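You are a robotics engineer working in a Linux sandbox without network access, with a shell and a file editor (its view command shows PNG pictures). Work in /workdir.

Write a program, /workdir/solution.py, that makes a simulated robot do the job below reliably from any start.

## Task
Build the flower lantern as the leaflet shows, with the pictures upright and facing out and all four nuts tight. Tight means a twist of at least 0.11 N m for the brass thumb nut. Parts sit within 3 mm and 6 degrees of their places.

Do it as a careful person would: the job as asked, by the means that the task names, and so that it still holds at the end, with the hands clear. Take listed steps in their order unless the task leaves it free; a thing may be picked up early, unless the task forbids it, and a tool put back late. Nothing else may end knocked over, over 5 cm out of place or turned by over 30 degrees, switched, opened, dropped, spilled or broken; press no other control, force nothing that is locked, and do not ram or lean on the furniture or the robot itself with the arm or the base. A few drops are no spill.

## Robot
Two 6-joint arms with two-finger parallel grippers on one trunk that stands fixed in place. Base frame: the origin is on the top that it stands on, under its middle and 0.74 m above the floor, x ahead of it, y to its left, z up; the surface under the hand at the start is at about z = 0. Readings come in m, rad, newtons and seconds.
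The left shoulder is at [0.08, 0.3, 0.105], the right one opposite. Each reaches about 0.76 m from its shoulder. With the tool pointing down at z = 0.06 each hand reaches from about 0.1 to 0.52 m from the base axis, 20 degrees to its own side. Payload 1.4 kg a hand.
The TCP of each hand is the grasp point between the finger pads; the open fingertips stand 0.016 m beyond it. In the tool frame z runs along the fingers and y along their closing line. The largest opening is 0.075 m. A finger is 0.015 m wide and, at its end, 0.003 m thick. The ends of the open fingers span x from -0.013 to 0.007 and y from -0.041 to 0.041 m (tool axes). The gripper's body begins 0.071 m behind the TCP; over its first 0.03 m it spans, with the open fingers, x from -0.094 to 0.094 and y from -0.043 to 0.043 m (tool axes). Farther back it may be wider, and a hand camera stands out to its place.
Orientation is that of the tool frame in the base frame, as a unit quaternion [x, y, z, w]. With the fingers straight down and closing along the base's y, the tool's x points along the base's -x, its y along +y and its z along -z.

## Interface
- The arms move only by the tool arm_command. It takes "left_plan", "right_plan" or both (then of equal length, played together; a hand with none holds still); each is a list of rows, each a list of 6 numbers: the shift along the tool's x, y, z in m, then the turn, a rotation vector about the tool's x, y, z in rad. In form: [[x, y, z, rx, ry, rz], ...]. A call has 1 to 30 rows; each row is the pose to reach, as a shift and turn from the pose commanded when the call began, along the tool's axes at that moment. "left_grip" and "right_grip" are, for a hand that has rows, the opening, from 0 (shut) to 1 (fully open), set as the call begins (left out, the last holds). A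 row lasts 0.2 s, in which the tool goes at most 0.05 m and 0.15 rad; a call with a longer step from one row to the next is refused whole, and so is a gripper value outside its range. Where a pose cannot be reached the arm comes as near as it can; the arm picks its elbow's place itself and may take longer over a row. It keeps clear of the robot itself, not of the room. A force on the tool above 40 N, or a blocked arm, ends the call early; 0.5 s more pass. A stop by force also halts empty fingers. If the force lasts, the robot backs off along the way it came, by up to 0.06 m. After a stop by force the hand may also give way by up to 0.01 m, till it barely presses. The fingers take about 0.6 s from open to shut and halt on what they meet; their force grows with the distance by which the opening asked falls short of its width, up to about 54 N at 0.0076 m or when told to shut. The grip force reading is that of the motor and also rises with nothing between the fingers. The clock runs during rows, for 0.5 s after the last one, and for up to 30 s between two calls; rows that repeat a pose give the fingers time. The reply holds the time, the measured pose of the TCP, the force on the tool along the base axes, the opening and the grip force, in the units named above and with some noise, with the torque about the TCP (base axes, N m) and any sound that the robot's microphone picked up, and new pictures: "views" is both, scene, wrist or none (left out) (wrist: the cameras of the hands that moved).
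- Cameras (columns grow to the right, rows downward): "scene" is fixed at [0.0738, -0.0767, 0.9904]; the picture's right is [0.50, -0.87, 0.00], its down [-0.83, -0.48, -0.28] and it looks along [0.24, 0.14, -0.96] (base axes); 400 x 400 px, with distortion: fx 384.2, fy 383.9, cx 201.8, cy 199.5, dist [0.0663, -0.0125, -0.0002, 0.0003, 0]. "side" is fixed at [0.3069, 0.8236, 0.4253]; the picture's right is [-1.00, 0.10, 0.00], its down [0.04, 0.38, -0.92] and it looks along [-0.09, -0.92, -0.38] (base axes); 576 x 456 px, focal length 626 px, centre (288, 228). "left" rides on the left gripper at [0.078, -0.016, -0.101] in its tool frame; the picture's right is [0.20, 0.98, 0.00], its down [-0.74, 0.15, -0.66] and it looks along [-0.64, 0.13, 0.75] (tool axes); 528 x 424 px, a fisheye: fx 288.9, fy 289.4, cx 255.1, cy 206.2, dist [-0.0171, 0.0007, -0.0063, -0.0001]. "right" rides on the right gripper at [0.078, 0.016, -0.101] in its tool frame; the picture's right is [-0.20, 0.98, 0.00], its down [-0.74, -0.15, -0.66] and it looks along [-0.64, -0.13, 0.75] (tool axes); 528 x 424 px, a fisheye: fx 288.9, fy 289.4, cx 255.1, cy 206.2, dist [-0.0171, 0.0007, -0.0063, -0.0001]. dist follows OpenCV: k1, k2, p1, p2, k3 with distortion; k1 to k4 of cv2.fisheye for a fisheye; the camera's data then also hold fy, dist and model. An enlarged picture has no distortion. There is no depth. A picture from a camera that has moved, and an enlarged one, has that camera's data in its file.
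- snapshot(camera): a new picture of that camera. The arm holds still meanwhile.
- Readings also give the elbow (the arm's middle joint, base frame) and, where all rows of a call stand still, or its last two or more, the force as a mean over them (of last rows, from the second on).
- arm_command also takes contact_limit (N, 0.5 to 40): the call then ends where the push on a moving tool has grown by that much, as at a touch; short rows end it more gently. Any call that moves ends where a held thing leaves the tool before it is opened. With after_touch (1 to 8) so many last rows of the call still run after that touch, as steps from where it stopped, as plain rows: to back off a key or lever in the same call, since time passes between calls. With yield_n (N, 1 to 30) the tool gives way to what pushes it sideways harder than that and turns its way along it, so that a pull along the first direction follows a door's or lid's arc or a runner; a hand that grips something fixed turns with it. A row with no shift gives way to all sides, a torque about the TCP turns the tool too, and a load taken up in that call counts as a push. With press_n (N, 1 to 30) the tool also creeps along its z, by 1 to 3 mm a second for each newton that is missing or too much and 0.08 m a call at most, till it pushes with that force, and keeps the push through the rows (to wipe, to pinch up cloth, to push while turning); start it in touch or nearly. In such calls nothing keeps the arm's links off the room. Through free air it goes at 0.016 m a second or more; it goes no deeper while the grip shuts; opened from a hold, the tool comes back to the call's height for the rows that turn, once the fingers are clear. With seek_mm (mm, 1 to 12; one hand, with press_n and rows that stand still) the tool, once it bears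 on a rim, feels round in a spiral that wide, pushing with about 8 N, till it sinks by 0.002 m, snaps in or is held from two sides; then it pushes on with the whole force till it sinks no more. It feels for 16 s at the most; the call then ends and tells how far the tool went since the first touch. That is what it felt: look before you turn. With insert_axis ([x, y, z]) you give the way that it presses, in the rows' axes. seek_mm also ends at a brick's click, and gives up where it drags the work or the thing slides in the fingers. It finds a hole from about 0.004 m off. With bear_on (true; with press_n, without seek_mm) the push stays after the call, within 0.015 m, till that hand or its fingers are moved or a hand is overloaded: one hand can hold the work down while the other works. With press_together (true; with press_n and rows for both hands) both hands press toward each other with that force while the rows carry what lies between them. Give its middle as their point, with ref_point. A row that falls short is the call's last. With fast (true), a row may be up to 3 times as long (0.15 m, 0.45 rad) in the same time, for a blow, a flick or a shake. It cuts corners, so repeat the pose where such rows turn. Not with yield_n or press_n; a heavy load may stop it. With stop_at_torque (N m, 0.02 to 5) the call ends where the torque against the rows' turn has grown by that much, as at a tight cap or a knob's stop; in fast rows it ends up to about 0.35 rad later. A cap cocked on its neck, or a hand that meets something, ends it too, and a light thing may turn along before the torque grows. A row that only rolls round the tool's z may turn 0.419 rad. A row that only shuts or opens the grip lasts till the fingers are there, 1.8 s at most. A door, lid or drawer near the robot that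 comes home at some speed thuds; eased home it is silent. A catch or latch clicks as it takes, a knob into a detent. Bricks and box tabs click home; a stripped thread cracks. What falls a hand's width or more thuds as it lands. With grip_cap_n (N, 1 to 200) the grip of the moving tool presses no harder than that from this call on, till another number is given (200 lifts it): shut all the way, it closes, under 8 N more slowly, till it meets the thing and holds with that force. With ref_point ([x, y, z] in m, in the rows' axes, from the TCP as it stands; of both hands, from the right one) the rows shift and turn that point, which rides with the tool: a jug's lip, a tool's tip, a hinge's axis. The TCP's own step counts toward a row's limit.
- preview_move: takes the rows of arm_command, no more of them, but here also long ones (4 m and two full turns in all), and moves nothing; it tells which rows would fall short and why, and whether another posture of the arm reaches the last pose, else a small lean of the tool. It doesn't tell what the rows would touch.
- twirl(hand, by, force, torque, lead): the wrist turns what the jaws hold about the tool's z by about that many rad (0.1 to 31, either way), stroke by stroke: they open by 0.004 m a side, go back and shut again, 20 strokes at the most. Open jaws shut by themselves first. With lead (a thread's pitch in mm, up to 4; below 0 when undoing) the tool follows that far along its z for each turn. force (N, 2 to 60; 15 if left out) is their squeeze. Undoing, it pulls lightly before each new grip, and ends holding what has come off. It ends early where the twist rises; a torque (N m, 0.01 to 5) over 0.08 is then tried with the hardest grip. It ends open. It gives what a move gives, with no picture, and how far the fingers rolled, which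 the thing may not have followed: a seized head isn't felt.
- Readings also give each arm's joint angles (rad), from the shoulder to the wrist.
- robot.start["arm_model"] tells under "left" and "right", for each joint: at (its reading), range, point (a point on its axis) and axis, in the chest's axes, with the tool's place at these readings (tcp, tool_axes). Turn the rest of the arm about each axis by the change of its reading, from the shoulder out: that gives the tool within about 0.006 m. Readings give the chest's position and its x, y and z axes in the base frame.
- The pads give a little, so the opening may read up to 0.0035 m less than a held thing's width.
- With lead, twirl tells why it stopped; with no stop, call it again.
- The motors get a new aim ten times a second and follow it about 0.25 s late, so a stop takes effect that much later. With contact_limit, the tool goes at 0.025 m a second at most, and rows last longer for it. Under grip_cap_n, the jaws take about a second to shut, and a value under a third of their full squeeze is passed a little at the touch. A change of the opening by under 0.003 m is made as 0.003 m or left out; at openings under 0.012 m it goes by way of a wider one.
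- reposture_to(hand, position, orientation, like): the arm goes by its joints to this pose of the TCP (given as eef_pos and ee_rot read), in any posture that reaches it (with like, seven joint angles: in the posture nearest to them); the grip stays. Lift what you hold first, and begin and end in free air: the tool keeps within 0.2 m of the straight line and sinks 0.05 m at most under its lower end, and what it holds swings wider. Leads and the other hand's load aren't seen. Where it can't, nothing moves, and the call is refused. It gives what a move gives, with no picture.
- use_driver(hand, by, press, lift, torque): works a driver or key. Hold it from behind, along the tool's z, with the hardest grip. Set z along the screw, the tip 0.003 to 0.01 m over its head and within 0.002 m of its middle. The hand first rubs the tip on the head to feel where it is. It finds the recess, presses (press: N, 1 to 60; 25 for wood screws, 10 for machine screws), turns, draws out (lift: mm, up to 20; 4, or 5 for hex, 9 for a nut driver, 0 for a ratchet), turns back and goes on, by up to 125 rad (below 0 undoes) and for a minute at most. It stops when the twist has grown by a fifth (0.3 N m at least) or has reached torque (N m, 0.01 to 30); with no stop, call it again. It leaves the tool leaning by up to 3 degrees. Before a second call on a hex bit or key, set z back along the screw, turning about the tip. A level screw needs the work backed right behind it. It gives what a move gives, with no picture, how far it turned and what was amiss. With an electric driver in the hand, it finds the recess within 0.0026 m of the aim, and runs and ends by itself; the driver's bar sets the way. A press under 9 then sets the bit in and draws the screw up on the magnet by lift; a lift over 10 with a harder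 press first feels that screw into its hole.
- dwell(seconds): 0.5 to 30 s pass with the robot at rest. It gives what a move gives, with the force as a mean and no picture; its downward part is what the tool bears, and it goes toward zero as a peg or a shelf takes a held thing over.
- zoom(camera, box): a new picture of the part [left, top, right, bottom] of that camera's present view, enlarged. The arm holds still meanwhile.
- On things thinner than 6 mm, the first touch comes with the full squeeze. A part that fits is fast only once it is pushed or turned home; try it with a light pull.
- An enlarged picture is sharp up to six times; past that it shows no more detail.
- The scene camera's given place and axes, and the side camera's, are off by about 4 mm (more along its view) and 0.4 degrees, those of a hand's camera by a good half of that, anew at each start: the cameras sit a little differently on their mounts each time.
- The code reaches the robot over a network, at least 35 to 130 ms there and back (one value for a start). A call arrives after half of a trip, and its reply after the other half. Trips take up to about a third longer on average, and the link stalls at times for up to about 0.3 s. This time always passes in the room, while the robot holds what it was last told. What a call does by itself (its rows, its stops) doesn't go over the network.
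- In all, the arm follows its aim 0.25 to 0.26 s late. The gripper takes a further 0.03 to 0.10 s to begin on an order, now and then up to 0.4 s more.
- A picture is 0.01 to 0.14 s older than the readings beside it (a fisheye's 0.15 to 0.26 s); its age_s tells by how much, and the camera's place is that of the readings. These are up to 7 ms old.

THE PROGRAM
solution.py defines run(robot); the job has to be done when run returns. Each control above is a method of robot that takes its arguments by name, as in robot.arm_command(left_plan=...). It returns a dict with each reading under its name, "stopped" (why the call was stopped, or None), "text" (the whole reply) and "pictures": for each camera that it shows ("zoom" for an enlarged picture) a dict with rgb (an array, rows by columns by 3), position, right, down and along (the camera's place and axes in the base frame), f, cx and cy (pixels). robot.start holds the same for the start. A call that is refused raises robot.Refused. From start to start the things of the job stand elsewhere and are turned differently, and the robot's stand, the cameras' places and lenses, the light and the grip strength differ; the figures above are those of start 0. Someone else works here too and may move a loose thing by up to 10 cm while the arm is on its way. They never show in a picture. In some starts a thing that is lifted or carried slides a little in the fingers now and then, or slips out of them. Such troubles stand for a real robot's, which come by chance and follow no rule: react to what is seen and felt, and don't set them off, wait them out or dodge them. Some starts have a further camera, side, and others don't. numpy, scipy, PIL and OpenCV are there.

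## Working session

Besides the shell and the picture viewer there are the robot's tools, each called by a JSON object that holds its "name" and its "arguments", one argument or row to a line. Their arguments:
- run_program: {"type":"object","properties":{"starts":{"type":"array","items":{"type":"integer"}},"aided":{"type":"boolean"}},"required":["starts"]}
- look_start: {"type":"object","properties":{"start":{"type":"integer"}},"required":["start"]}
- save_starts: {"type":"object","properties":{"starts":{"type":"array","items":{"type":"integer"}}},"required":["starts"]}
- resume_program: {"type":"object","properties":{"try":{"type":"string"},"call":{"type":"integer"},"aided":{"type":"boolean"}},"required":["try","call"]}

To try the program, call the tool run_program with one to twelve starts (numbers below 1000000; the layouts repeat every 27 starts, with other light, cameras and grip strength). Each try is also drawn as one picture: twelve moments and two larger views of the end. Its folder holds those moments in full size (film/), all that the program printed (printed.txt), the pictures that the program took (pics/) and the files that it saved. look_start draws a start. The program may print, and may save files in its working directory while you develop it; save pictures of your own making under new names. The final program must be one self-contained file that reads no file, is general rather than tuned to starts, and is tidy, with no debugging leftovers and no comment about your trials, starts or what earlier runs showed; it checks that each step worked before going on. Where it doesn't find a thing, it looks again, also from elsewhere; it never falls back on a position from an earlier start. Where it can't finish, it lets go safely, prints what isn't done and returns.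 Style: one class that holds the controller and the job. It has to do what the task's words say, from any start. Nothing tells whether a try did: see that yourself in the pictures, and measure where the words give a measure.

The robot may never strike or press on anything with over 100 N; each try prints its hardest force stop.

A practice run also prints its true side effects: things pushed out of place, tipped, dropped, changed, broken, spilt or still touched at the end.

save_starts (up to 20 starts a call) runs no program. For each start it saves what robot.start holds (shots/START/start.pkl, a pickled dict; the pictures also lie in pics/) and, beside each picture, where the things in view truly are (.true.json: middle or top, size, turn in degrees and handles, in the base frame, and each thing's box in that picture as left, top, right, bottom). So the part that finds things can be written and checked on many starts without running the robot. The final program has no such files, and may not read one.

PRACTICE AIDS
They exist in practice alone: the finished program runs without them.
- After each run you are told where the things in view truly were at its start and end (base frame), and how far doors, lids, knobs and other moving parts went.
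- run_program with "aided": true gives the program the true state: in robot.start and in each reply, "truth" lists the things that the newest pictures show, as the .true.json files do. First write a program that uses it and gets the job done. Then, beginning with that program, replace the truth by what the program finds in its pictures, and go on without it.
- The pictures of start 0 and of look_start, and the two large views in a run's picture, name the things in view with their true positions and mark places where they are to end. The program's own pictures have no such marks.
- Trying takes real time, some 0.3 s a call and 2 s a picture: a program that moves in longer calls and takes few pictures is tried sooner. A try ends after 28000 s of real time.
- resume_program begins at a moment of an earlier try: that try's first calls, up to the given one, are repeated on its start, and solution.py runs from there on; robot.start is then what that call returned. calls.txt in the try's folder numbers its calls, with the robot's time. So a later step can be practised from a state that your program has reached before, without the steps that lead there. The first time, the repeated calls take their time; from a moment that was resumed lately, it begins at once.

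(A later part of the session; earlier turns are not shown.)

```bash
cd /workdir/dev; wc -l p*.py; cat p0_head.py
```

```text
   436 p0_head.py
   271 p1_arm.py
   247 p2_see.py
   134 p3_look.py
   211 p4_plan.py
   376 p5_job.py
   178 p6_find.py
   121 p7_top.py
    29 pic.py
  2003 total
"""Builds the flower lantern: candle, posts, panels, top frame, nuts, roof.

The arms' readings are degrees off, so each hand camera is located on the grid of the cutting mat, and an
error model of each arm is learnt from that as the job goes on. Parts are located by fitting their edges in
enlarged pictures. All poses are 4 x 4 matrices in the base frame; a part's origin is the middle of its foot.
"""
import collections
import contextlib
import functools
import itertools
import time
from types import SimpleNamespace as Record

import cv2
import numpy as np
from scipy import ndimage
from scipy.sparse.csgraph import dijkstra
from scipy.spatial import ConvexHull, KDTree
from scipy.spatial.transform import Rotation

MM, DEG = 1e-3, np.pi / 180
X, Y, Z = np.eye(3)
HANDS = {"left": 1.0, "right": -1.0}

# The arm: shoulder, link lengths, joint ranges, and the gripper's offset from its roll axis.
FOOT, SHOULDER = np.array([0.06, 0.3, 0.105]), 0.02
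UPPER, FORE, BEND = 0.264, np.hypot(0.245, 0.06), np.arctan2(0.06, 0.245)
WRIST, TOOL = 0.074, np.array([0.044, 0.0, 0.1662])
Q_MIN = np.array([-2.583, -1.5359, 0.48, -1.5359, 0.0349, -2.0595])
Q_MAX = np.array([3.019, 2.0595, 3.0543, 1.5359, 3.1067, 2.0595])
OVERTRAVEL = 2 * DEG
LEVERS = np.array([0.45, 0.45, 0.35, 0.25, 0.2, 0.13])
FULL_OPENING, FINGER_END, ROOM = 0.075, 0.016, 0.012
STICTION, BACKLASH = np.array([4.0, 3.5, 4.0, 5.0, 4.0, 4.0]) * 1e-3, 0.05 * DEG
STIFFNESS, DRAG_TORQUES = np.array([80.0, 80.0, 75.0, 12.0, 7.0, 5.0]), np.array([3.5, 3.0, 3.0, 1.8, 1.3, 0.7])

# The left hand's camera and motors in its tool frame, and how far they stay from the axes of the arm's first links.
HAND_BALLS = (((0.087, -0.018, -0.112, 1), 0.072), ((-0.025, 0, -0.12, 1), 0.137))

# An arm's error model, with the expected size of each term: the pose of its foot, each joint's offset, gain,
# backlash and passing play, the sag of the three pitch joints, and the pose of its camera on the mount.
FOOT_ERROR, OFFSET, GAIN, LASH, PLAY, SAG, MOUNT = [slice(a, b) for a, b in itertools.pairwise((0, 6, 12, 18, 24, 30, 33, 39))]
ERROR_SIZES = np.repeat([9 * MM, 0.8 * DEG, 1.8 * DEG, 0.007, 0.08 * DEG, 0.06 * DEG, 0.02, 2.5 * MM, 0.3 * DEG],
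                        [3, 3, 6, 6, 6, 6, 3, 3, 3])
PARKED = np.array([-1.2, -0.5, 1.6, 1.4, np.pi / 2, 0.0])
Q_USUAL = np.array([0.0, 0.1, 1.5, 1.2, 1.57, 0.0])

# The mat, and the lines of its grid that are printed half a millimetre off the pitch.
MAT_HALF, MAT_TOP, PITCH = np.array([0.14, 0.31]), 0.009, 0.02
LEAFLET_GAP, LEAFLET_LEAN, CLUTTER = 0.015, 30 * DEG, 0.08
ODD_LINES = ([-1, 6], [-14, -13, -1, 1, 3, 8, 13, 14])

# The kit.
BASE, PLATE, POCKET, POCKET_FLOOR, RECESS, RECESS_FLOOR = 0.13, 0.0219, 0.0192, 0.016, 0.0201, 0.0165
SPAN, ROD, THREAD, ROD_TOP = 0.09, 0.00235, 0.118, 0.135
POST, POST_H, GROOVE, CORE, BORE = 0.018, 0.102, 0.0044, 0.01, 0.003
PANEL, PANEL_T, PANEL_H, STAND_H = 0.079, 0.003, 0.095, 0.014
SLOT_PLAY, RACKS = 3 * DEG, {f"panel leaning by {lean} degrees in its stand": lean * DEG for lean in (-3, 3, -4.5, 4.5, -6, 6)}
FRAME, FRAME_T, WINDOW, HOLE = 0.1201, 0.0079, 0.056, 0.00315
NUT, NUT_H, NUT_FLAT, NUT_CH, NUT_BORE, COLLAR, COLLAR_H = 0.0091, 0.014, 0.00795, 0.013, 0.0028, 0.0055, 0.004
NUT_MIDDLE, NUT_START, THREAD_PITCH = 0.0084, 0.005, 0.0008
CANDLE, CANDLE_H, FLAME = 0.0191, 0.0412, np.outer(np.linspace(0.045, 0.055, 6), Z)
ROOF, LIP, LIP_H, EAVES, DOME, KNOB, KNOB_FOOT, ROOF_H = 0.066, 0.054, 0.007, 0.0098, 0.031, 0.009, 0.0287, 0.0407


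def turn(vector):
    return cv2.Rodrigues(np.array(vector, float))[0]


def pose(position=(0, 0, 0), rotation=None):
    matrix = np.eye(4)
    matrix[:3, 3] = position
    if rotation is not None:
        matrix[:3, :3] = turn(rotation) if np.ndim(rotation) == 1 else rotation
    return matrix


def spin(axis, angles):
    """Turns about the x, y or z axis (0, 1, 2), one for each angle."""
    i, j = (axis + 1) % 3, (axis + 2) % 3
    matrix = np.tile(np.eye(4), (*np.shape(angles), 1, 1))
    matrix[..., i, i] = matrix[..., j, j] = np.cos(angles)
    matrix[..., j, i], matrix[..., i, j] = np.sin(angles), -np.sin(angles)
    return matrix


def leaning(position, heading, lean):
    """The tool with its fingers down, leaning toward a heading; its camera is then behind it."""
    return pose(position) @ spin(2, heading) @ spin(1, np.pi - lean)


def inverse(a):
    return np.linalg.inv(a)


def place(a, points):
    return np.asarray(points, float) @ a[:3, :3].T + a[:3, 3]


def nudge(a, step):
    """Shifts a pose and turns it about its own origin, both along the base axes."""
    return pose(a[:3, 3] + step[:3], turn(step[3:]) @ a[:3, :3])


def gap(a, b):
    """The step that nudges pose a onto pose b."""
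    return np.r_[b[:3, 3] - a[:3, 3], Rotation.from_matrix(b[:3, :3] @ a[:3, :3].T).as_rotvec()]


def line(a, b, shift=0.01, angle=0.1):
    """The poses on the straight way from a to b, a left out, at most a shift and an angle apart."""
    step = gap(a, b)
    count = int(max(np.linalg.norm(step[:3]) / shift, np.linalg.norm(step[3:]) / angle)) + 1
    return np.array([nudge(a, step * (i + 1) / count) for i in range(count)])


def unit(v):
    return v / (np.linalg.norm(v, axis=-1, keepdims=True) + 1e-12)


def wrap(angle, period=2 * np.pi):
    return (angle + period / 2) % period - period / 2


def yaw_of(a):
    return np.arctan2(a[1, 0] - a[0, 1], a[0, 0] + a[1, 1])


def tilt_of(a):
    return np.arccos(np.clip(a[2, 2], -1, 1))


def level(a):
    return pose(a[:3, 3], Z * yaw_of(a))


def spread(shift, angle, axes=None):
    """The covariance of a pose from standard deviations along and about the given axes."""
    axes = np.kron(np.eye(2), np.eye(3) if axes is None else axes[:3, :3])
    return axes @ np.diag(np.r_[np.ones(3) * shift, np.ones(3) * angle] ** 2) @ axes.T


def flat(shift, angle):
    """The covariance of the pose of something that stands level at a known height."""
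    return spread([shift, shift, 0.15 * MM], [0.06 * DEG, 0.06 * DEG, angle])


def carried(cov, arm):
    """The covariance of a pose that rides, at the end of a lever arm, on a pose with the given covariance."""
    lever = np.eye(6)
    lever[:3, 3:] = np.cross(arm, np.eye(3))
    return lever @ cov @ lever.T


def square(side, at=(0, 0), other=None):
    return np.array([[1, 1], [-1, 1], [-1, -1], [1, -1]]) * [side / 2, (other or side) / 2] + at


def circle(radius, at=(0, 0), count=24):
    angles = np.arange(count) * 2 * np.pi / count
    return np.c_[np.cos(angles), np.sin(angles)] * radius + at


def prism(polygon, z0, z1):
    return np.array([[*corner, z] for corner in polygon for z in (z0, z1)])


def solid(corners):
    """The planes of the convex hull of some corners."""
    return np.unique(ConvexHull(corners).equations.round(6), axis=0)


def dots(corners, spacing=0.005):
    """Points all over the convex hull of some corners."""
    points = []
    for a, b, c in corners[ConvexHull(corners).simplices]:
        a, b, c = min((a, b, c), (b, c, a), (c, a, b), key=lambda t: np.linalg.norm(t[1] - t[2]))
        u, v = [np.linspace(0, 1, int(np.linalg.norm(d) / spacing * 2) + 2) for d in (b - a, c - b)]
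        points.append((a + u[:, None, None] * (b - a + v[:, None] * (c - b))).reshape(-1, 3))
    points = np.concatenate(points)
    points = points[np.argsort(-np.linalg.norm(points - corners.mean(0), axis=1))]
    return points[np.unique(np.round(points / spacing), axis=0, return_index=True)[1]]


def body(bodies, **more):
    """A rigid body made of convex solids, each given by its corners."""
    return Record(corners=np.concatenate(bodies), solids=[solid(corners) for corners in bodies],
                  dots=np.concatenate([dots(corners) for corners in bodies]), **more)


def edge(a, b, face_a, face_b, rounding=0.0, spacing=0.004):
    """Samples of an edge between two faces: point, tangent, both normals and the rounding radius."""
    a, b = np.array(a, float), np.array(b, float)
    count = int(np.linalg.norm(b - a) / spacing + 0.37) + 1
    return [np.r_[a + (b - a) * (i + 0.5) / count, unit(b - a), face_a, face_b, rounding] for i in range(count)]


def rim(polygon, z, face=Z, wall=True, rounding=0.0, spacing=0.004):
    """The edges between a level face and a wall; where one of them is left out, they show with the other."""
    rows = []
    for a, b in zip(polygon, np.roll(polygon, -1, axis=0)):
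        side = unit(np.cross([*(b - a), 0], Z))
        rows += edge([*a, z], [*b, z], side if face is None else face, side if wall else face, rounding, spacing)
    return rows


def block(polygon, z0, z1, rounding=0.0, spacing=0.004):
    """All edges of an upright prism."""
    rows = rim(polygon, z1, Z, True, rounding, spacing) + rim(polygon, z0, -Z, True, rounding, spacing)
    for a, b, c in zip(np.roll(polygon, 1, axis=0), polygon, np.roll(polygon, -1, axis=0)):
        sides = unit(np.cross([[*(b - a), 0], [*(c - b), 0]], Z))
        rows += edge([*b, z0], [*b, z1], *sides, rounding, spacing)
    return rows


def barrel(radius, z0, z1, at=(0, 0), spacing=0.004):
    """The two outlines of an upright cylinder: its axis, rounded by its radius."""
    return [row for side in (1, -1) for row in edge([*at, z0], [*at, z1], 0 * Z, side * Z, radius, spacing)]


def kit_shapes():
    """For each kind of part: its edge samples and the convex solids that it fills."""
    rods = square(SPAN)
    base = block(square(BASE), 0, PLATE, 0.4 * MM, 0.008) + rim(circle(RECESS), PLATE, wall=False, spacing=1)
    for at in rods:
        base += rim(square(POCKET, at), PLATE, wall=False, spacing=0.006)
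        base += barrel(ROD, THREAD + MM, ROD_TOP - 2 * MM, at, 0.002) + barrel(ROD, PLATE + 0.01, THREAD, at, 0.012)
        base += rim(circle(ROD - MM, at, 8), ROD_TOP, wall=False)

    post = rim(circle(BORE, count=12), POST_H, wall=False)
    far, near, core = POST / 2, GROOVE / 2, CORE / 2
    for quarter in range(4):
        r = turn(Z * quarter * np.pi / 2)
        u, v = r[:, 0], r[:, 1]
        post += edge(far * (u + v), far * (u + v) + POST_H * Z, u, v, 0.5 * MM, 0.006)
        for side in (v, -v):
            lip, corner = far * u + near * side, far * (u + side)
            post += edge(lip, lip + POST_H * Z, u, u, 0.0, 0.01)
            post += edge(lip, corner, u, -Z, 0.5 * MM, 0.002)
            post += edge(lip + POST_H * Z, corner + POST_H * Z, u, Z, 0.5 * MM, 0.002)
            post += edge(lip + POST_H * Z, core * u + near * side + POST_H * Z, Z, Z, 0.0, 0.003)
        post += edge(core * u - near * v + POST_H * Z, core * u + near * v + POST_H * Z, Z, Z, 0.0, 0.003)

    frame = block(square(FRAME), 0, FRAME_T, 0.4 * MM, 0.006) + rim(square(WINDOW), FRAME_T, wall=False, spacing=0.006)
    for at in rods:
        frame += rim(circle(HOLE, at, 12), FRAME_T, wall=False)
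    arm, width = (FRAME + WINDOW) / 4, (FRAME - WINDOW) / 2
    bars = [square(width, (s * arm, 0), FRAME) for s in (1, -1)] + [square(FRAME, (0, s * arm), width) for s in (1, -1)]

    nut = rim(circle(NUT_FLAT), NUT_H, wall=False) + rim(circle(NUT_BORE, count=16), NUT_H, wall=False)
    nut += rim(circle(NUT - 0.1 * MM), NUT_CH, None) + rim(circle(NUT), COLLAR_H, -Z)
    nut += barrel(NUT + 0.1 * MM, COLLAR_H, NUT_CH, spacing=0.0015)
    nut += rim(circle(NUT_BORE, count=16), 0, -Z, wall=False) + rim(circle(COLLAR), 0, -Z) + rim(circle(COLLAR), 3 * MM, None)
    nut += barrel(COLLAR, 0, 3 * MM, spacing=0.001)

    candle = rim(circle(CANDLE, count=32), CANDLE_H, rounding=1.5 * MM) + rim(circle(CANDLE, count=32), 0, -Z, rounding=MM)
    candle += barrel(CANDLE, 0.003, CANDLE_H - 0.003, spacing=0.003)

    roof = rim(square(ROOF), EAVES, rounding=0.4 * MM) + rim(square(ROOF), LIP_H, -Z, rounding=0.4 * MM)
    roof += rim(circle(KNOB), ROOF_H, rounding=1.8 * MM) + barrel(KNOB, KNOB_FOOT + MM, ROOF_H - 2 * MM, spacing=0.0015)
    roof += rim(circle(KNOB), KNOB_FOOT, -Z, rounding=0.3 * MM) + rim(circle(DOME, count=32), EAVES, wall=False, spacing=1)

    sheet = square(PANEL, other=PANEL_T)
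    panel = block(sheet, 0, PANEL_H, 0.2 * MM)
    for end, (z, face) in itertools.product((1, -1), ((0, -Z), (PANEL_H, Z))):
        panel += edge([end * PANEL / 2, -MM, z], [end * PANEL / 2, MM, z], end * X, face, 0.2 * MM, 0.14 * MM)
    parts = dict(
        base=(base, [prism(square(BASE), 0, PLATE)] + [prism(circle(ROD, at, 6), PLATE, ROD_TOP) for at in rods]),
        post=(post, [prism(square(POST), 0, POST_H)]),
        panel=(panel, [prism(sheet, 0, PANEL_H)]),
        frame=(frame, [prism(bar, 0, FRAME_T) for bar in bars]),
        nut=(nut, [prism(circle(NUT, count=12), COLLAR_H, NUT_H), prism(circle(COLLAR, count=8), 0, COLLAR_H)]),
        candle=(candle, [prism(circle(CANDLE, count=10), 0, CANDLE_H), prism(square(0.008), CANDLE_H, 0.061)]),
        roof=(roof, [np.r_[prism(square(ROOF), LIP_H, EAVES), prism(square(LIP), 0, MM), prism(square(0.02), 0.02, 0.023)],
                     prism(circle(KNOB, count=8), 0.023, ROOF_H)]))
    stand = square(0.09, other=0.022)
    parts["stand"] = (block(stand, 0, STAND_H), [prism(stand, 0, STAND_H)])
    for name, lean in RACKS.items():
        rows, play = np.array([row for row in panel if row[2] > STAND_H + MM]), np.sign(lean) * SLOT_PLAY
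        tilt = spin(0, play) @ pose(Z * STAND_H, X * (lean - play)) @ pose(-Z * STAND_H)
        rows[:, :12] = np.c_[place(tilt, rows[:, :3]), rows[:, 3:12] @ np.kron(np.eye(3), tilt[:3, :3].T)]
        parts[name] = (parts["stand"][0] + list(rows), parts["stand"][1] + [place(tilt, prism(sheet, 0, PANEL_H))])
    parts["peg"] = (barrel(0.002, 0, 0.01), [prism(circle(0.003, count=4), 0, 0.012)])
    rails = [square(0.008, (s * SPAN / 2, 0), 0.14) for s in (1, -1)]
    parts["rails"] = (rim(rails[0], 0.009) + rim(rails[1], 0.009), [prism(rail, 0, 0.0085) for rail in rails])
    return {kind: body(bodies, edges=np.array(rows)) for kind, (rows, bodies) in parts.items()}


@functools.lru_cache(maxsize=None)
def gripper_shape(side, opening_mm):
    """The hand in its tool frame: the fingers' ends, their roots, rail, motors, camera and strut."""
    def slab(x0, x1, y0, y1, z):
        return [[x, y, z] for x in (x0, x1) for y in (y0, y1)]

    half, eye = opening_mm / 2, -18 * side
    ends = [slab(-5.5, 7, s * half, s * (half + 2.5), 16) + slab(-33, 7, s * half, s * (half + 6.5), -12) for s in (1, -1)]
    roots = [end[4:] + slab(-96, 8, s * (half + 1), s * (half + 24), -50) + slab(-96, 8, s * half, s * (half + 25), -69)
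             for s, end in zip((1, -1), ends)]
    rest = [slab(-97, 8, -38, 38, -58) + slab(-97, 8, -43, 43, -72) + slab(-97, 8, -43, 43, -86),
            np.r_[prism(circle(31, (-44, 0), 8), -140, -86), slab(-93, -70, -25, 25, -108)],
            prism(circle(88, (-44, 0), 8), -230, -136),
            slab(70, 104, eye - 15, eye + 15, -112) + slab(86, 90, eye - 15, eye + 15, -129) + slab(84, 94, eye - 15, eye + 15, -95),
            slab(-14, -13, -6, 6, -117) + slab(-14, -13, -6, 6, -127) + slab(75, 76, eye - 5, eye + 5, -108) + slab(75, 76, eye - 5, eye + 5, -118)]
    bodies = [np.array(corners) * MM for corners in ends + roots + rest]
    return Record(corners=np.concatenate(bodies), solids=[solid(corners) for corners in bodies])


SHAPES = kit_shapes()
MAT_SPOTS = np.array([[x, y, 0] for x in np.arange(-0.13, 0.135, 0.02) for y in np.arange(-0.29, 0.295, 0.02)])
TABLE_SPOTS = np.array([[x, y, 0] for x in np.arange(-0.35, 0.155, 0.02) for y in np.arange(-0.47, 0.475, 0.02)])
MAT_EDGES = np.array(rim(square(2 * MAT_HALF[0], other=2 * MAT_HALF[1]), 0, None, spacing=0.008))
SIDE_SPOTS = np.array([[x, side * y, z] for x in np.arange(-0.35, 0.155, 0.02) for y in np.arange(0.375, 0.66, 0.02)
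                       for side in (1, -1) for z in (0.02, 0.05, CLUTTER)])
POLE = dots(np.r_[prism(circle(0.05, (-0.005, 0), 8), 0, 0.05), prism(circle(0.03, (-0.08, 0), 8), 0.35, 0.4)], 0.015)
PARKED_ARM = dots(np.r_[prism(circle(0.06, (0.065, 0.31), 8), 0, 0.1), prism(circle(0.06, (0.02, 0.2), 8), 0.29, 0.4)], 0.02)


# The parts that can be stood up again: the height of their middle, and how far from it along their axis they are
# taken, how high the fingertips stay, and by how much they are then turned; a squat part falls the last degrees.
TIPPING = dict(candle=Record(middle=CANDLE_H / 2, along=0.0, tips=0.01, angle=79 * DEG),
               post=Record(middle=POST_H / 2, along=0.025, tips=0.002, angle=90 * DEG),
               nut=Record(middle=NUT_MIDDLE, along=0.0, tips=0.002, angle=79 * DEG))


def resting(kind, tilt):
    """A part's pose when it is tilted about its y axis and rests on the level z = 0, its middle over the origin."""
    at = spin(1, tilt) @ pose(-Z * TIPPING[kind].middle)
    return pose(-Z * place(at, SHAPES[kind].corners)[:, 2].min()) @ at


def grasp(spot, heading, lean, lowest):
    """The tool's pose that pinches over a spot, with the lowest corner of its fingertips at a given height."""
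    tool = leaning([*spot, 0], heading, lean) @ pose([0.001, 0, -0.011])
    return pose(Z * (lowest - place(tool, [[0.007, 0, FINGER_END], [-0.0055, 0, FINGER_END]])[:, 2].min())) @ tool


def centred(in_hand, planned):
    """A thing's pose in the tool frame once the fingers have centred it and squared it up."""
    pivot = pose(Z * 0.005)
    return pivot @ nudge(np.eye(4), gap(np.eye(4), inverse(pivot) @ in_hand @ planned @ pivot) * [1, 0, 1, 0, 1, 0]) @ inverse(planned @ pivot)


def handling(width, force, symmetry, rise, gates, play, spots, headings, leans, best_lean, tips, rest=0.0, room=ROOM, aside=0.0, spare=0.0):
    """How a kind of part is held and put in place.

    symmetry: how many turns leave it looking the same; rise: how far the fingers must rise to be clear of it;
    gates: the heights over its seat at which it enters something; play: how far off it may be there;
    rest: how high over its seat it comes to rest by itself; room: how much wider the fingers open to take it;
    aside, spare: how far beside and above its way in it waits, clear of what it would hit if it had slid in the fingers.
    """
    options = list(itertools.product(spots, headings, leans, tips))
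    return Record(width=width, force=force, turns=spin(2, np.arange(symmetry) * 2 * np.pi / symmetry),
                  rise=rise, gates=gates, play=play, drop=gates[0] + 0.012, rest=rest, gape=width + room, aside=aside, spare=spare,
                  grasps=np.array([grasp(spot, heading * DEG, lean * DEG, tip) for spot, heading, lean, tip in options]),
                  costs=np.array([abs(lean - best_lean) / 20 + 0.3 * (spots.index(spot) > 0) + 0.3 * tips.index(tip)
                                  for spot, _, lean, tip in options]))


COUNTS = dict(base=1, candle=1, post=4, panel=4, frame=1, nut=4, roof=1)
MIDDLE, BAR = [(0, 0)], (FRAME + WINDOW) / 4
HANDLING = dict(
    candle=handling(2 * CANDLE, 20, 24, 0.05, [PLATE - RECESS_FLOOR], MM, MIDDLE, [0], range(-20, 50, 5), 15, [0.022, 0.03]),
    post=handling(POST, 30, 4, 0.052, [ROD_TOP - POCKET_FLOOR, PLATE - POCKET_FLOOR], MM, MIDDLE, [0], range(5, 60, 5), 15, [0.06, 0.072], spare=0.014),
    panel=handling(PANEL_T, 40, 1, 0.04, [POCKET_FLOOR + POST_H - PLATE], 0.6 * MM,
                   MIDDLE + [(0.012, 0), (-0.012, 0)], [0, 180], range(-45, 60, 5), 15, [0.072, 0.06], room=0.027, aside=0.0125, spare=0.014),
    frame=handling((FRAME - WINDOW) / 2, 50, 4, 0.03, [ROD_TOP - POCKET_FLOOR - POST_H], MM,
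                   [(0, BAR)], [0, 180], range(0, 45, 5), 5, [-0.004, 0.001]),
    nut=handling(2 * NUT, 25, 24, 0.03, [ROD_TOP - POCKET_FLOOR - POST_H - FRAME_T], 0.6 * MM,
                  MIDDLE, [0], range(-20, 50, 5), 10, [0.003], NUT_START),
    roof=handling(2 * KNOB, 40, 4, 0.03, [LIP_H], MM, MIDDLE, range(0, 90, 15), range(-20, 45, 5), 10, [0.027]))


def sign(layers, period, rest=np.eye(4), least=0.15):
    """What gives a thing away in one of its resting poses: its materials at some heights, and the turn that repeats it."""
    return Record(layers=layers, period=period, rest=rest, least=least)


# Colours as logarithms of their ratios to the mat's green: red over green, green over blue, and weighted brightness.
TINTS = dict(mat=(0, 0, 0), table=(0.38, -0.19, 0.07), slate=(0.39, -0.2, -0.07), cream=(0.43, 0.0, 0.07),
             beech=(0.58, 0.19, -0.01), walnut=(0.71, 0.07, -0.02), brass=(0.55, 0.6, -0.03),
             red=(1.15, -0.3, 0), blue=(0.45, -0.6, 0))
SIGNS = dict(
    base=[sign({0.02: "walnut"}, 90, least=0.03)],
    post=[sign(dict.fromkeys((0.025, 0.055, 0.085), "beech"), 1), sign({0.01: "beech"}, 180, resting("post", np.pi / 2), 0.25)],
    panel=[sign(dict.fromkeys((0.03, 0.06, 0.09), "cream"), 180)],
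    frame=[sign({0.013: "walnut"}, 90, pose(Z * 0.009)), sign({0.005: "walnut"}, 90)],
    candle=[sign({0.012: "cream", 0.032: "cream"}, 1)],
    roof=[sign({0.008: "slate", 0.036: "brass"}, 90)],
    nut=[sign({0.008: "brass"}, 1)])
RAILS = sign({0.005: "beech"}, 180, least=0.002)

# A thing counts as seen where this share of its edges is met; an arm is known after so many views of the grid.
SEEN, ANCHORS = 0.45, 7

# The lantern is moved for a part that would cost more to fit, and for nuts that are far from both arms' feet.
AWKWARD, EASY_REACH = dict(panel=2.9, nut=4.3), 0.32

# So many steps may be spent on getting one more part in place.
ATTEMPTS = 12

# A nut is tight from 0.11 N m. The twist felt at the wrist also holds the friction of wrist and thread.
# Where the fingers slip before it is surely enough, it has to be firm twice over.
TWIST_SEATED, TWIST_FIRM, TWIST_ENOUGH = 0.075, 0.15, 0.235
PRESSES = (9, 9, 11, 7, 13, 9)
STROKE_STEPS = np.array([0.075, 0.075, 0.1, 0.14, 0.14, 0.39])


class Trouble(Exception):
    """A step that did not work out, and the thing, if any, that has to be searched for."""

    def __init__(self, what, lost=None):
        super().__init__(what)
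        self.lost = lost


class LanternBuilder:
    """The controller of both arms, and the job."""

    def __init__(self, robot):
        self.robot, self.rng = robot, np.random.default_rng(0)
        self.failures = (Trouble, robot.Refused, ValueError)  # a fit or a search may have nothing to go on
        self.things = [Record(kind=kind, shape=SHAPES[kind], pose=np.eye(4), state="lost", seat=None, tight=False)
                       for kind, count in COUNTS.items() for _ in range(count)]
        self.mat, self.base = None, self.things[0]
        self.views, self.unseen, self.ceiling = [], None, np.zeros((0, 3))
        self.working, self.stopped, self.steered = None, False, False
        self.arms = {}
        for name, side in HANDS.items():
            lens = self.make_view(name, robot.start["pictures"][name])
            self.arms[name] = Record(name=name, side=side, lens=lens, q=None, lash=np.zeros(6), bias=np.zeros(6),
                                     error=np.zeros(len(ERROR_SIZES)), cov=np.diag(ERROR_SIZES ** 2),
                                     shunned=[], anchors=0, looks=0, green=None, held=None, in_hand=None, in_eye=None, width=FULL_OPENING)
        self.take_readings(robot.start)
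        for arm in self.arms.values():
            arm.command, arm.mount = arm.read, inverse(arm.read) @ arm.lens.read
```

```bash
cd /workdir/dev; cat p1_arm.py
```

```text
    # ------------------------------------------------------------------ kinematics and the arms' errors

    @staticmethod
    def forward(arm, q):
        """The tool's poses for joint angles."""
        q, s = np.moveaxis(q, -1, 0), arm.side
        return (pose(FOOT * [1, s, 1]) @ spin(2, -s * q[0]) @ pose(X * SHOULDER) @ spin(1, q[1]) @ pose(Z * UPPER)
                @ spin(1, q[2] - BEND) @ pose(Z * FORE) @ spin(1, q[3] + BEND) @ pose(Z * WRIST)
                @ spin(0, -s * (q[4] - np.pi / 2)) @ spin(2, -s * q[5]) @ pose(TOOL))

    @staticmethod
    def joints(arm, tools):
        """The joint angles for tool poses; beyond the arm's reach, the elbow's is out of range."""
        s = arm.side
        x, y, z = np.moveaxis(tools[..., :3, 3] - tools[..., :3, :3] @ TOOL - FOOT * [1, s, 1], -1, 0)
        swing = np.arctan2(y, x)
        rest = spin(2, -swing) @ tools
        pitch, sway = np.arctan2(rest[..., 0, 2], rest[..., 2, 2]) % (2 * np.pi), -np.arcsin(np.clip(rest[..., 1, 2], -1, 1))
        rest = spin(0, -sway) @ spin(1, -pitch) @ rest
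        out, up = np.hypot(x, y) - SHOULDER - WRIST * np.sin(pitch), z - WRIST * np.cos(pitch)
        elbow = np.arccos(np.clip((out ** 2 + up ** 2 - UPPER ** 2 - FORE ** 2) / (2 * UPPER * FORE), -1, 1))
        shoulder = np.arctan2(out, up) - np.arctan2(FORE * np.sin(elbow), UPPER + FORE * np.cos(elbow))
        elbow = elbow + BEND
        return np.stack([-s * swing, shoulder, elbow, pitch - shoulder - elbow, np.pi / 2 - s * sway,
                         -s * np.arctan2(rest[..., 1, 0], rest[..., 0, 0])], -1)

    def slack(self, arm, q):
        """How far joint angles are from their stops, and from folding the hand onto the arm's foot or upper arm."""
        tools, upper = self.forward(self.arms["left"], q * [0, 1, 1, 1, 1, 1]), spin(1, q[..., 1])[..., :3, 2]
        true = q + self.joint_error(arm, q, arm.error)
        slack = np.min([q - Q_MIN, Q_MAX - q, true - Q_MIN + OVERTRAVEL, Q_MAX + OVERTRAVEL - true], axis=0).min(-1)
        for centre, radius in HAND_BALLS:
            point = (tools @ centre)[..., :3] - FOOT
            from_foot, point = point - Z * np.clip(point[..., 2:], -FOOT[2], 0), point - X * SHOULDER
            from_arm = point - upper * np.clip((point * upper).sum(-1, keepdims=True), 0, UPPER)
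            slack = np.minimum(slack, 3 * (np.linalg.norm([from_foot, from_arm], axis=-1).min(0) - radius))
        return slack

    @staticmethod
    def joint_error(arm, q, error):
        pitches = np.cumsum(q[..., 1:4], -1) - [0, BEND, 0]
        levers = np.cumsum((np.sin(pitches) * [UPPER, FORE, 0.15])[..., ::-1], -1)[..., ::-1]
        total = error[OFFSET] + error[GAIN] * (q - Q_USUAL) + error[LASH] * arm.lash + error[PLAY]
        total[..., 1:4] += error[SAG] * (levers - [0.3, 0.27, 0.03])
        return total

    @staticmethod
    def foot_error(arm, error):
        foot = FOOT * [1, arm.side, 1]
        return pose(foot + error[FOOT_ERROR][:3], error[FOOT_ERROR][3:]) @ pose(-foot)

    def tool(self, arm, q=None, error=None):
        """Where the tool truly is, now or at other readings."""
        q, error = arm.q if q is None else q, arm.error if error is None else error
        return self.foot_error(arm, error) @ self.forward(arm, q + self.joint_error(arm, q, error))

    def eye(self, arm, error=None):
        """Where a hand's camera truly is."""
        error = arm.error if error is None else error
        return self.tool(arm, error=error) @ arm.mount @ pose(error[MOUNT][:3], error[MOUNT][3:])

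    def aim(self, arm, tools):
        """The readings at which the tool truly has these poses."""
        q = self.joints(arm, inverse(self.foot_error(arm, arm.error)) @ tools)
        return q - self.joint_error(arm, q - self.joint_error(arm, q, arm.error), arm.error)

    def eye_slope(self, arm):
        eye = self.eye(arm)
        return np.array([gap(eye, self.eye(arm, arm.error + step)) for step in 1e-5 * np.eye(len(arm.error))]).T / 1e-5

    def eye_cov(self, arm):
        slope = self.eye_slope(arm)
        return slope @ arm.cov @ slope.T

    def learn(self, arm, eye, information):
        """Updates an arm's error model with a measured pose of its camera (an iterated Kalman step)."""
        before, noise = arm.error, inverse(information + np.eye(6)) + spread(0.05 * MM, 0.02 * DEG)
        for _ in range(2):
            slope = self.eye_slope(arm)
            gain = arm.cov @ slope.T @ inverse(slope @ arm.cov @ slope.T + noise)
            arm.error = before + gain @ (gap(self.eye(arm), eye) + slope @ (arm.error - before))
        cov = arm.cov - gain @ slope @ arm.cov
        arm.cov = (cov + cov.T) / 2

    def set_reading(self, arm, read):
        """Takes a new reading of the tool; the joints' play is forgotten as they move."""
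        arm.read, q = read, self.joints(arm, read)
        if arm.q is not None:
            keep = np.ones(len(arm.error))
            keep[PLAY] = np.exp(-np.maximum(abs(q - arm.q) - 0.001, 0) / 0.15 - 0.002)
            arm.error = arm.error * keep
            arm.cov = arm.cov * np.outer(keep, keep) + np.diag((1 - keep ** 2) * ERROR_SIZES ** 2)
            arm.lash = np.clip(arm.lash + (q - arm.q) / np.maximum(-arm.error[LASH], BACKLASH), -1, 1)
        arm.q = q

    # ------------------------------------------------------------------ moving

    def take_readings(self, reply):
        for name, arm in self.arms.items():
            self.set_reading(arm, pose(reply[name + "_eef_pos"], Rotation.from_quat(reply[name + "_ee_rot"]).as_matrix()))
            arm.opening, arm.force, arm.torque = (np.array(reply[f"{name}_{key}"]) for key in ("opening", "contact_force", "torque"))

    def send(self, arm, reads, width=None, **options):
        """Commands a row of poses, given as readings. Returns whether the robot went through with them."""
        if width is not None:
            arm.width = min(width, FULL_OPENING)
            options[arm.name + "_grip"] = arm.width / FULL_OPENING
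        for first in range(0, len(reads), 30):
            steps = inverse(arm.command) @ reads[first:first + 30]
            rows = np.c_[steps[:, :3, 3], Rotation.from_matrix(steps[:, :3, :3]).as_rotvec()]
            reply = self.robot.arm_command(**{arm.name + "_plan": rows.tolist()}, **options)
            self.take_readings(reply)
            self.stopped = bool(reply["stopped"]) or "out of reach" in reply["text"]
            if self.stopped:
                self.restart(arm, reply[arm.name + "_joint angles"])
                return False
            arm.command = reads[first:first + 30][-1]
        return True

    def restart(self, arm, posture):
        """After a move that was cut short: commands the pose that the tool has, from which the next rows count."""
        arm.command, arm.bias = arm.read, np.zeros(6)
        with contextlib.suppress(self.robot.Refused):
            self.take_readings(self.robot.reposture_to(
                hand=arm.name, position=arm.read[:3, 3].tolist(), like=[float(angle) for angle in posture],
                orientation=Rotation.from_matrix(arm.read[:3, :3]).as_quat().tolist()))

    def follow(self, arm, corners, stride=0.045, hold=1, **options):
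        """Moves along straight lines between joint angles, in rows no longer than a stride."""
        path, most = [self.joints(arm, arm.command)], 0.435 if options.get("fast") else 0.135
        for corner in np.clip(corners, Q_MIN + 0.003, Q_MAX - 0.003):
            count = 1
            while True:
                leg = np.linspace(path[-1], corner, count + 1)
                reads = self.forward(arm, leg)
                turns = Rotation.from_matrix(reads[:-1, :3, :3].transpose(0, 2, 1) @ reads[1:, :3, :3]).magnitude()
                longest = max(np.linalg.norm(np.diff(reads[:, :3, 3], axis=0), axis=1).max() / stride, turns.max() / most)
                if longest <= 1:
                    break
                count = max(count + 1, int(count * longest))
            path += list(leg[1:])
        return self.send(arm, self.forward(arm, np.array(path[1:] + path[-1:] * hold)), **options)

    def glide(self, arm, *targets, stride=0.015, lead=1.0, **options):
        """Moves the tool along straight lines, leading each joint by what its backlash and friction hold back."""
        stops = [self.tool(arm), *targets]
        path = self.aim(arm, np.concatenate([line(a, b, stride, 0.11) for a, b in itertools.pairwise(stops)]))
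        if self.slack(arm, path).min() < -0.004:
            raise Trouble("a pose is out of reach")
        way = np.tanh((np.diff(np.r_[[arm.q], path], axis=0) * (len(path) / 0.0015)) ** 3)
        arm.goal = path[-1] + (arm.lash - way[-1]) * arm.error[LASH]
        path += (arm.lash - way) * arm.error[LASH] + lead * STICTION * way + arm.bias
        return self.follow(arm, path, **options)

    def settle(self, arm, target, within, points=((0, 0, 0),), axes=np.eye(4), tries=10):
        """Repeats a move till some points of the tool frame are in place, within a length along each axis.

        Returns whether they came near, and were not held up by something.
        """
        def miss():
            return np.linalg.norm((place(self.tool(arm), points) - place(target, points)) @ axes[:3, :3] / within, axis=1).max()

        bias = arm.bias
        for attempt in range(tries):
            if miss() < 1 + attempt / tries:
                return True
            self.glide(arm, target, lead=0.6, hold=0)
            arm.bias = np.clip(arm.bias + 0.3 * np.clip(arm.goal - arm.q, -0.005, 0.005), -0.02, 0.02)
        if miss() > 3:
            arm.bias = bias
        return miss() <= 3

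    def drag(self, arm, targets):
        """Moves the tool through some poses against friction, leading each joint by as much as it has lagged."""
        lead, stops = np.zeros(6), [self.tool(arm), *targets]
        path = self.aim(arm, np.concatenate([line(a, b, 0.012, 0.2) for a, b in itertools.pairwise(stops)]))
        for q in [*path, path[-1], path[-1]]:
            if not self.follow(arm, [q + lead], stride=0.008, hold=0):
                return
            lead = np.clip(lead + 0.6 * (q - arm.q), -DRAG_TORQUES / STIFFNESS, DRAG_TORQUES / STIFFNESS)
        self.follow(arm, [arm.q])

    def grip(self, arm, width, force=200, rows=2):
        """Opens or shuts the fingers where they are."""
        self.send(arm, np.array([arm.command] * rows), width, grip_cap_n=force)

    # ------------------------------------------------------------------ keeping clear

    def floor(self, points):
        """The height of the mat, or of the bare top, under some points."""
        return MAT_TOP * (abs(place(inverse(self.mat), points)[..., :2]) < MAT_HALF).all(-1)

    def obstacles(self, skip=(), arm=None):
        """Points on everything that stands in the way; for an arm, also on the other one, which is parked."""
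        clouds = [place(thing.pose, thing.shape.dots) for thing in self.things
                  if thing.state not in ("held", "lost") and not any(thing is other for other in skip)]
        return np.concatenate(clouds + [POLE, self.ceiling] + ([PARKED_ARM * [1, -arm.side, 1]] if arm else []))

    def clearance(self, parts, cloud, floor=True):
        """The least distance of shapes, each at a row of poses, from a cloud of points, the floor and the leaflet."""
        least = 0.03
        for shape, poses in parts:
            corners = shape.corners @ poses[:, :3, :3].transpose(0, 2, 1) + poses[:, None, :3, 3]
            on_mat = place(inverse(self.mat), corners)
            over = (abs(on_mat[..., :2]) < MAT_HALF + 0.003).all(-1)
            leaflet = (MAT_HALF[0] + LEAFLET_GAP - on_mat[..., 0]) * np.cos(LEAFLET_LEAN) + corners[..., 2] * np.sin(LEAFLET_LEAN)
            least = min(least, leaflet.min(), (corners[..., 2] - over * MAT_TOP).min() + (0.002 if floor else 0.03))
            for at, low, high in zip(poses, corners.min(1) - least, corners.max(1) + least):
                near = cloud[((cloud > low) & (cloud < high)).all(1)]
                if len(near):
                    local = np.c_[(near - at[:3, 3]) @ at[:3, :3], np.ones(len(near))].T
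                    least = min(least, *((planes @ local).max(0).min() for planes in shape.solids))
                if least < 0:
                    return least
        return least

    def hand_clearance(self, arm, tools, cloud, width=None):
        """The clearance of a hand at a row of poses, with what it holds unless another opening is given."""
        parts = [(gripper_shape(arm.side, round((arm.opening if width is None else width) / MM)), tools)]
        if arm.held and width is None:
            parts.append((arm.held.shape, tools @ arm.in_hand))
        return self.clearance(parts, cloud)

    def route(self, arm, goal, width):
        """The corners of the shortest way to some joint angles through a roadmap, keeping clear of everything.

        Only near its ends may the way be as narrow as they are. A held thing, which may slide, gets more room.
        """
        ends, cloud = np.array([arm.q, goal]), self.obstacles(arm=arm)
        heights = np.array([0.02, 0.04, 0.07, 0.1, 0.14, 0.2])
        raised = self.aim(arm, np.concatenate([pose(Z * height) @ self.tool(arm, ends) for height in heights]))
        swung = np.concatenate([ends - np.eye(6)[1] * height / 0.33 for height in heights])
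        high = np.c_[ends[:, 0], np.tile(PARKED[1:], (2, 1))]
        plain = np.r_[ends, raised, swung, high, (high + ends) / 2, (high + swung[-4:-2]) / 2]
        scattered = np.repeat(swung, 6, axis=0) + self.rng.normal(size=(6 * len(swung), 6)) * [0.12, 0.1, 0.15, 0.2, 0.15, 0.2]
        margins, tips = (0.024, 0.014, 0.005)[not arm.held:], self.tool(arm, ends)[:, :2, 3]
        for margin, nodes in itertools.product(margins, (plain, np.r_[plain, scattered])):
            room = np.array([self.hand_clearance(arm, self.tool(arm, q)[None], cloud, width) for q in nodes])
            nodes = nodes[np.r_[True, True, ((room > margin) & (self.slack(arm, nodes) > 0.01))[2:]]]
            lengths, free = np.linalg.norm((nodes[:, None] - nodes) * LEVERS, axis=2) + 0.02, set()

            def is_free(i, j):
                leg = np.linspace(nodes[i], nodes[j], int(lengths[i, j] / 0.008))
                tools, slack = self.tool(arm, leg), self.slack(arm, leg)
                away = np.linalg.norm(tools[:, None, :2, 3] - tips, axis=2)
                enough = np.minimum((room[:2] - 0.001 + 0.15 * np.maximum(away - 0.015, 0)).min(1), margin)
                return slack.min() >= min(slack[0], slack[-1], 0) and all(
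                    self.hand_clearance(arm, tools[k, None], cloud, width) >= enough[k] for k in self.rng.permutation(len(leg)))

            for _ in range(400):
                before, way = dijkstra(lengths, indices=1, return_predecessors=True)[1], [0]
                if before[0] < 0:
                    break
                while way[-1] != 1:
                    way.append(before[way[-1]])
                for i, j in itertools.pairwise(way):
                    if (i, j) not in free and not is_free(i, j):
                        lengths[i, j] = lengths[j, i] = 0
                        break
                    free.add((i, j))
                else:
                    return nodes[way[1:]]
        raise Trouble(f"the {arm.name} hand finds no free way")

    def travel(self, arm, target, width=None):
        """Goes to a pose round everything that stands in the way."""
        goal = self.aim(arm, target)
        if self.slack(arm, goal) < 0:
            raise Trouble("a pose is out of reach")
        if not self.follow(arm, self.route(arm, goal, width) + arm.bias, width=width) or abs(arm.q - goal).max() > 0.1:
            raise Trouble(f"the {arm.name} hand was stopped on its way")
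```

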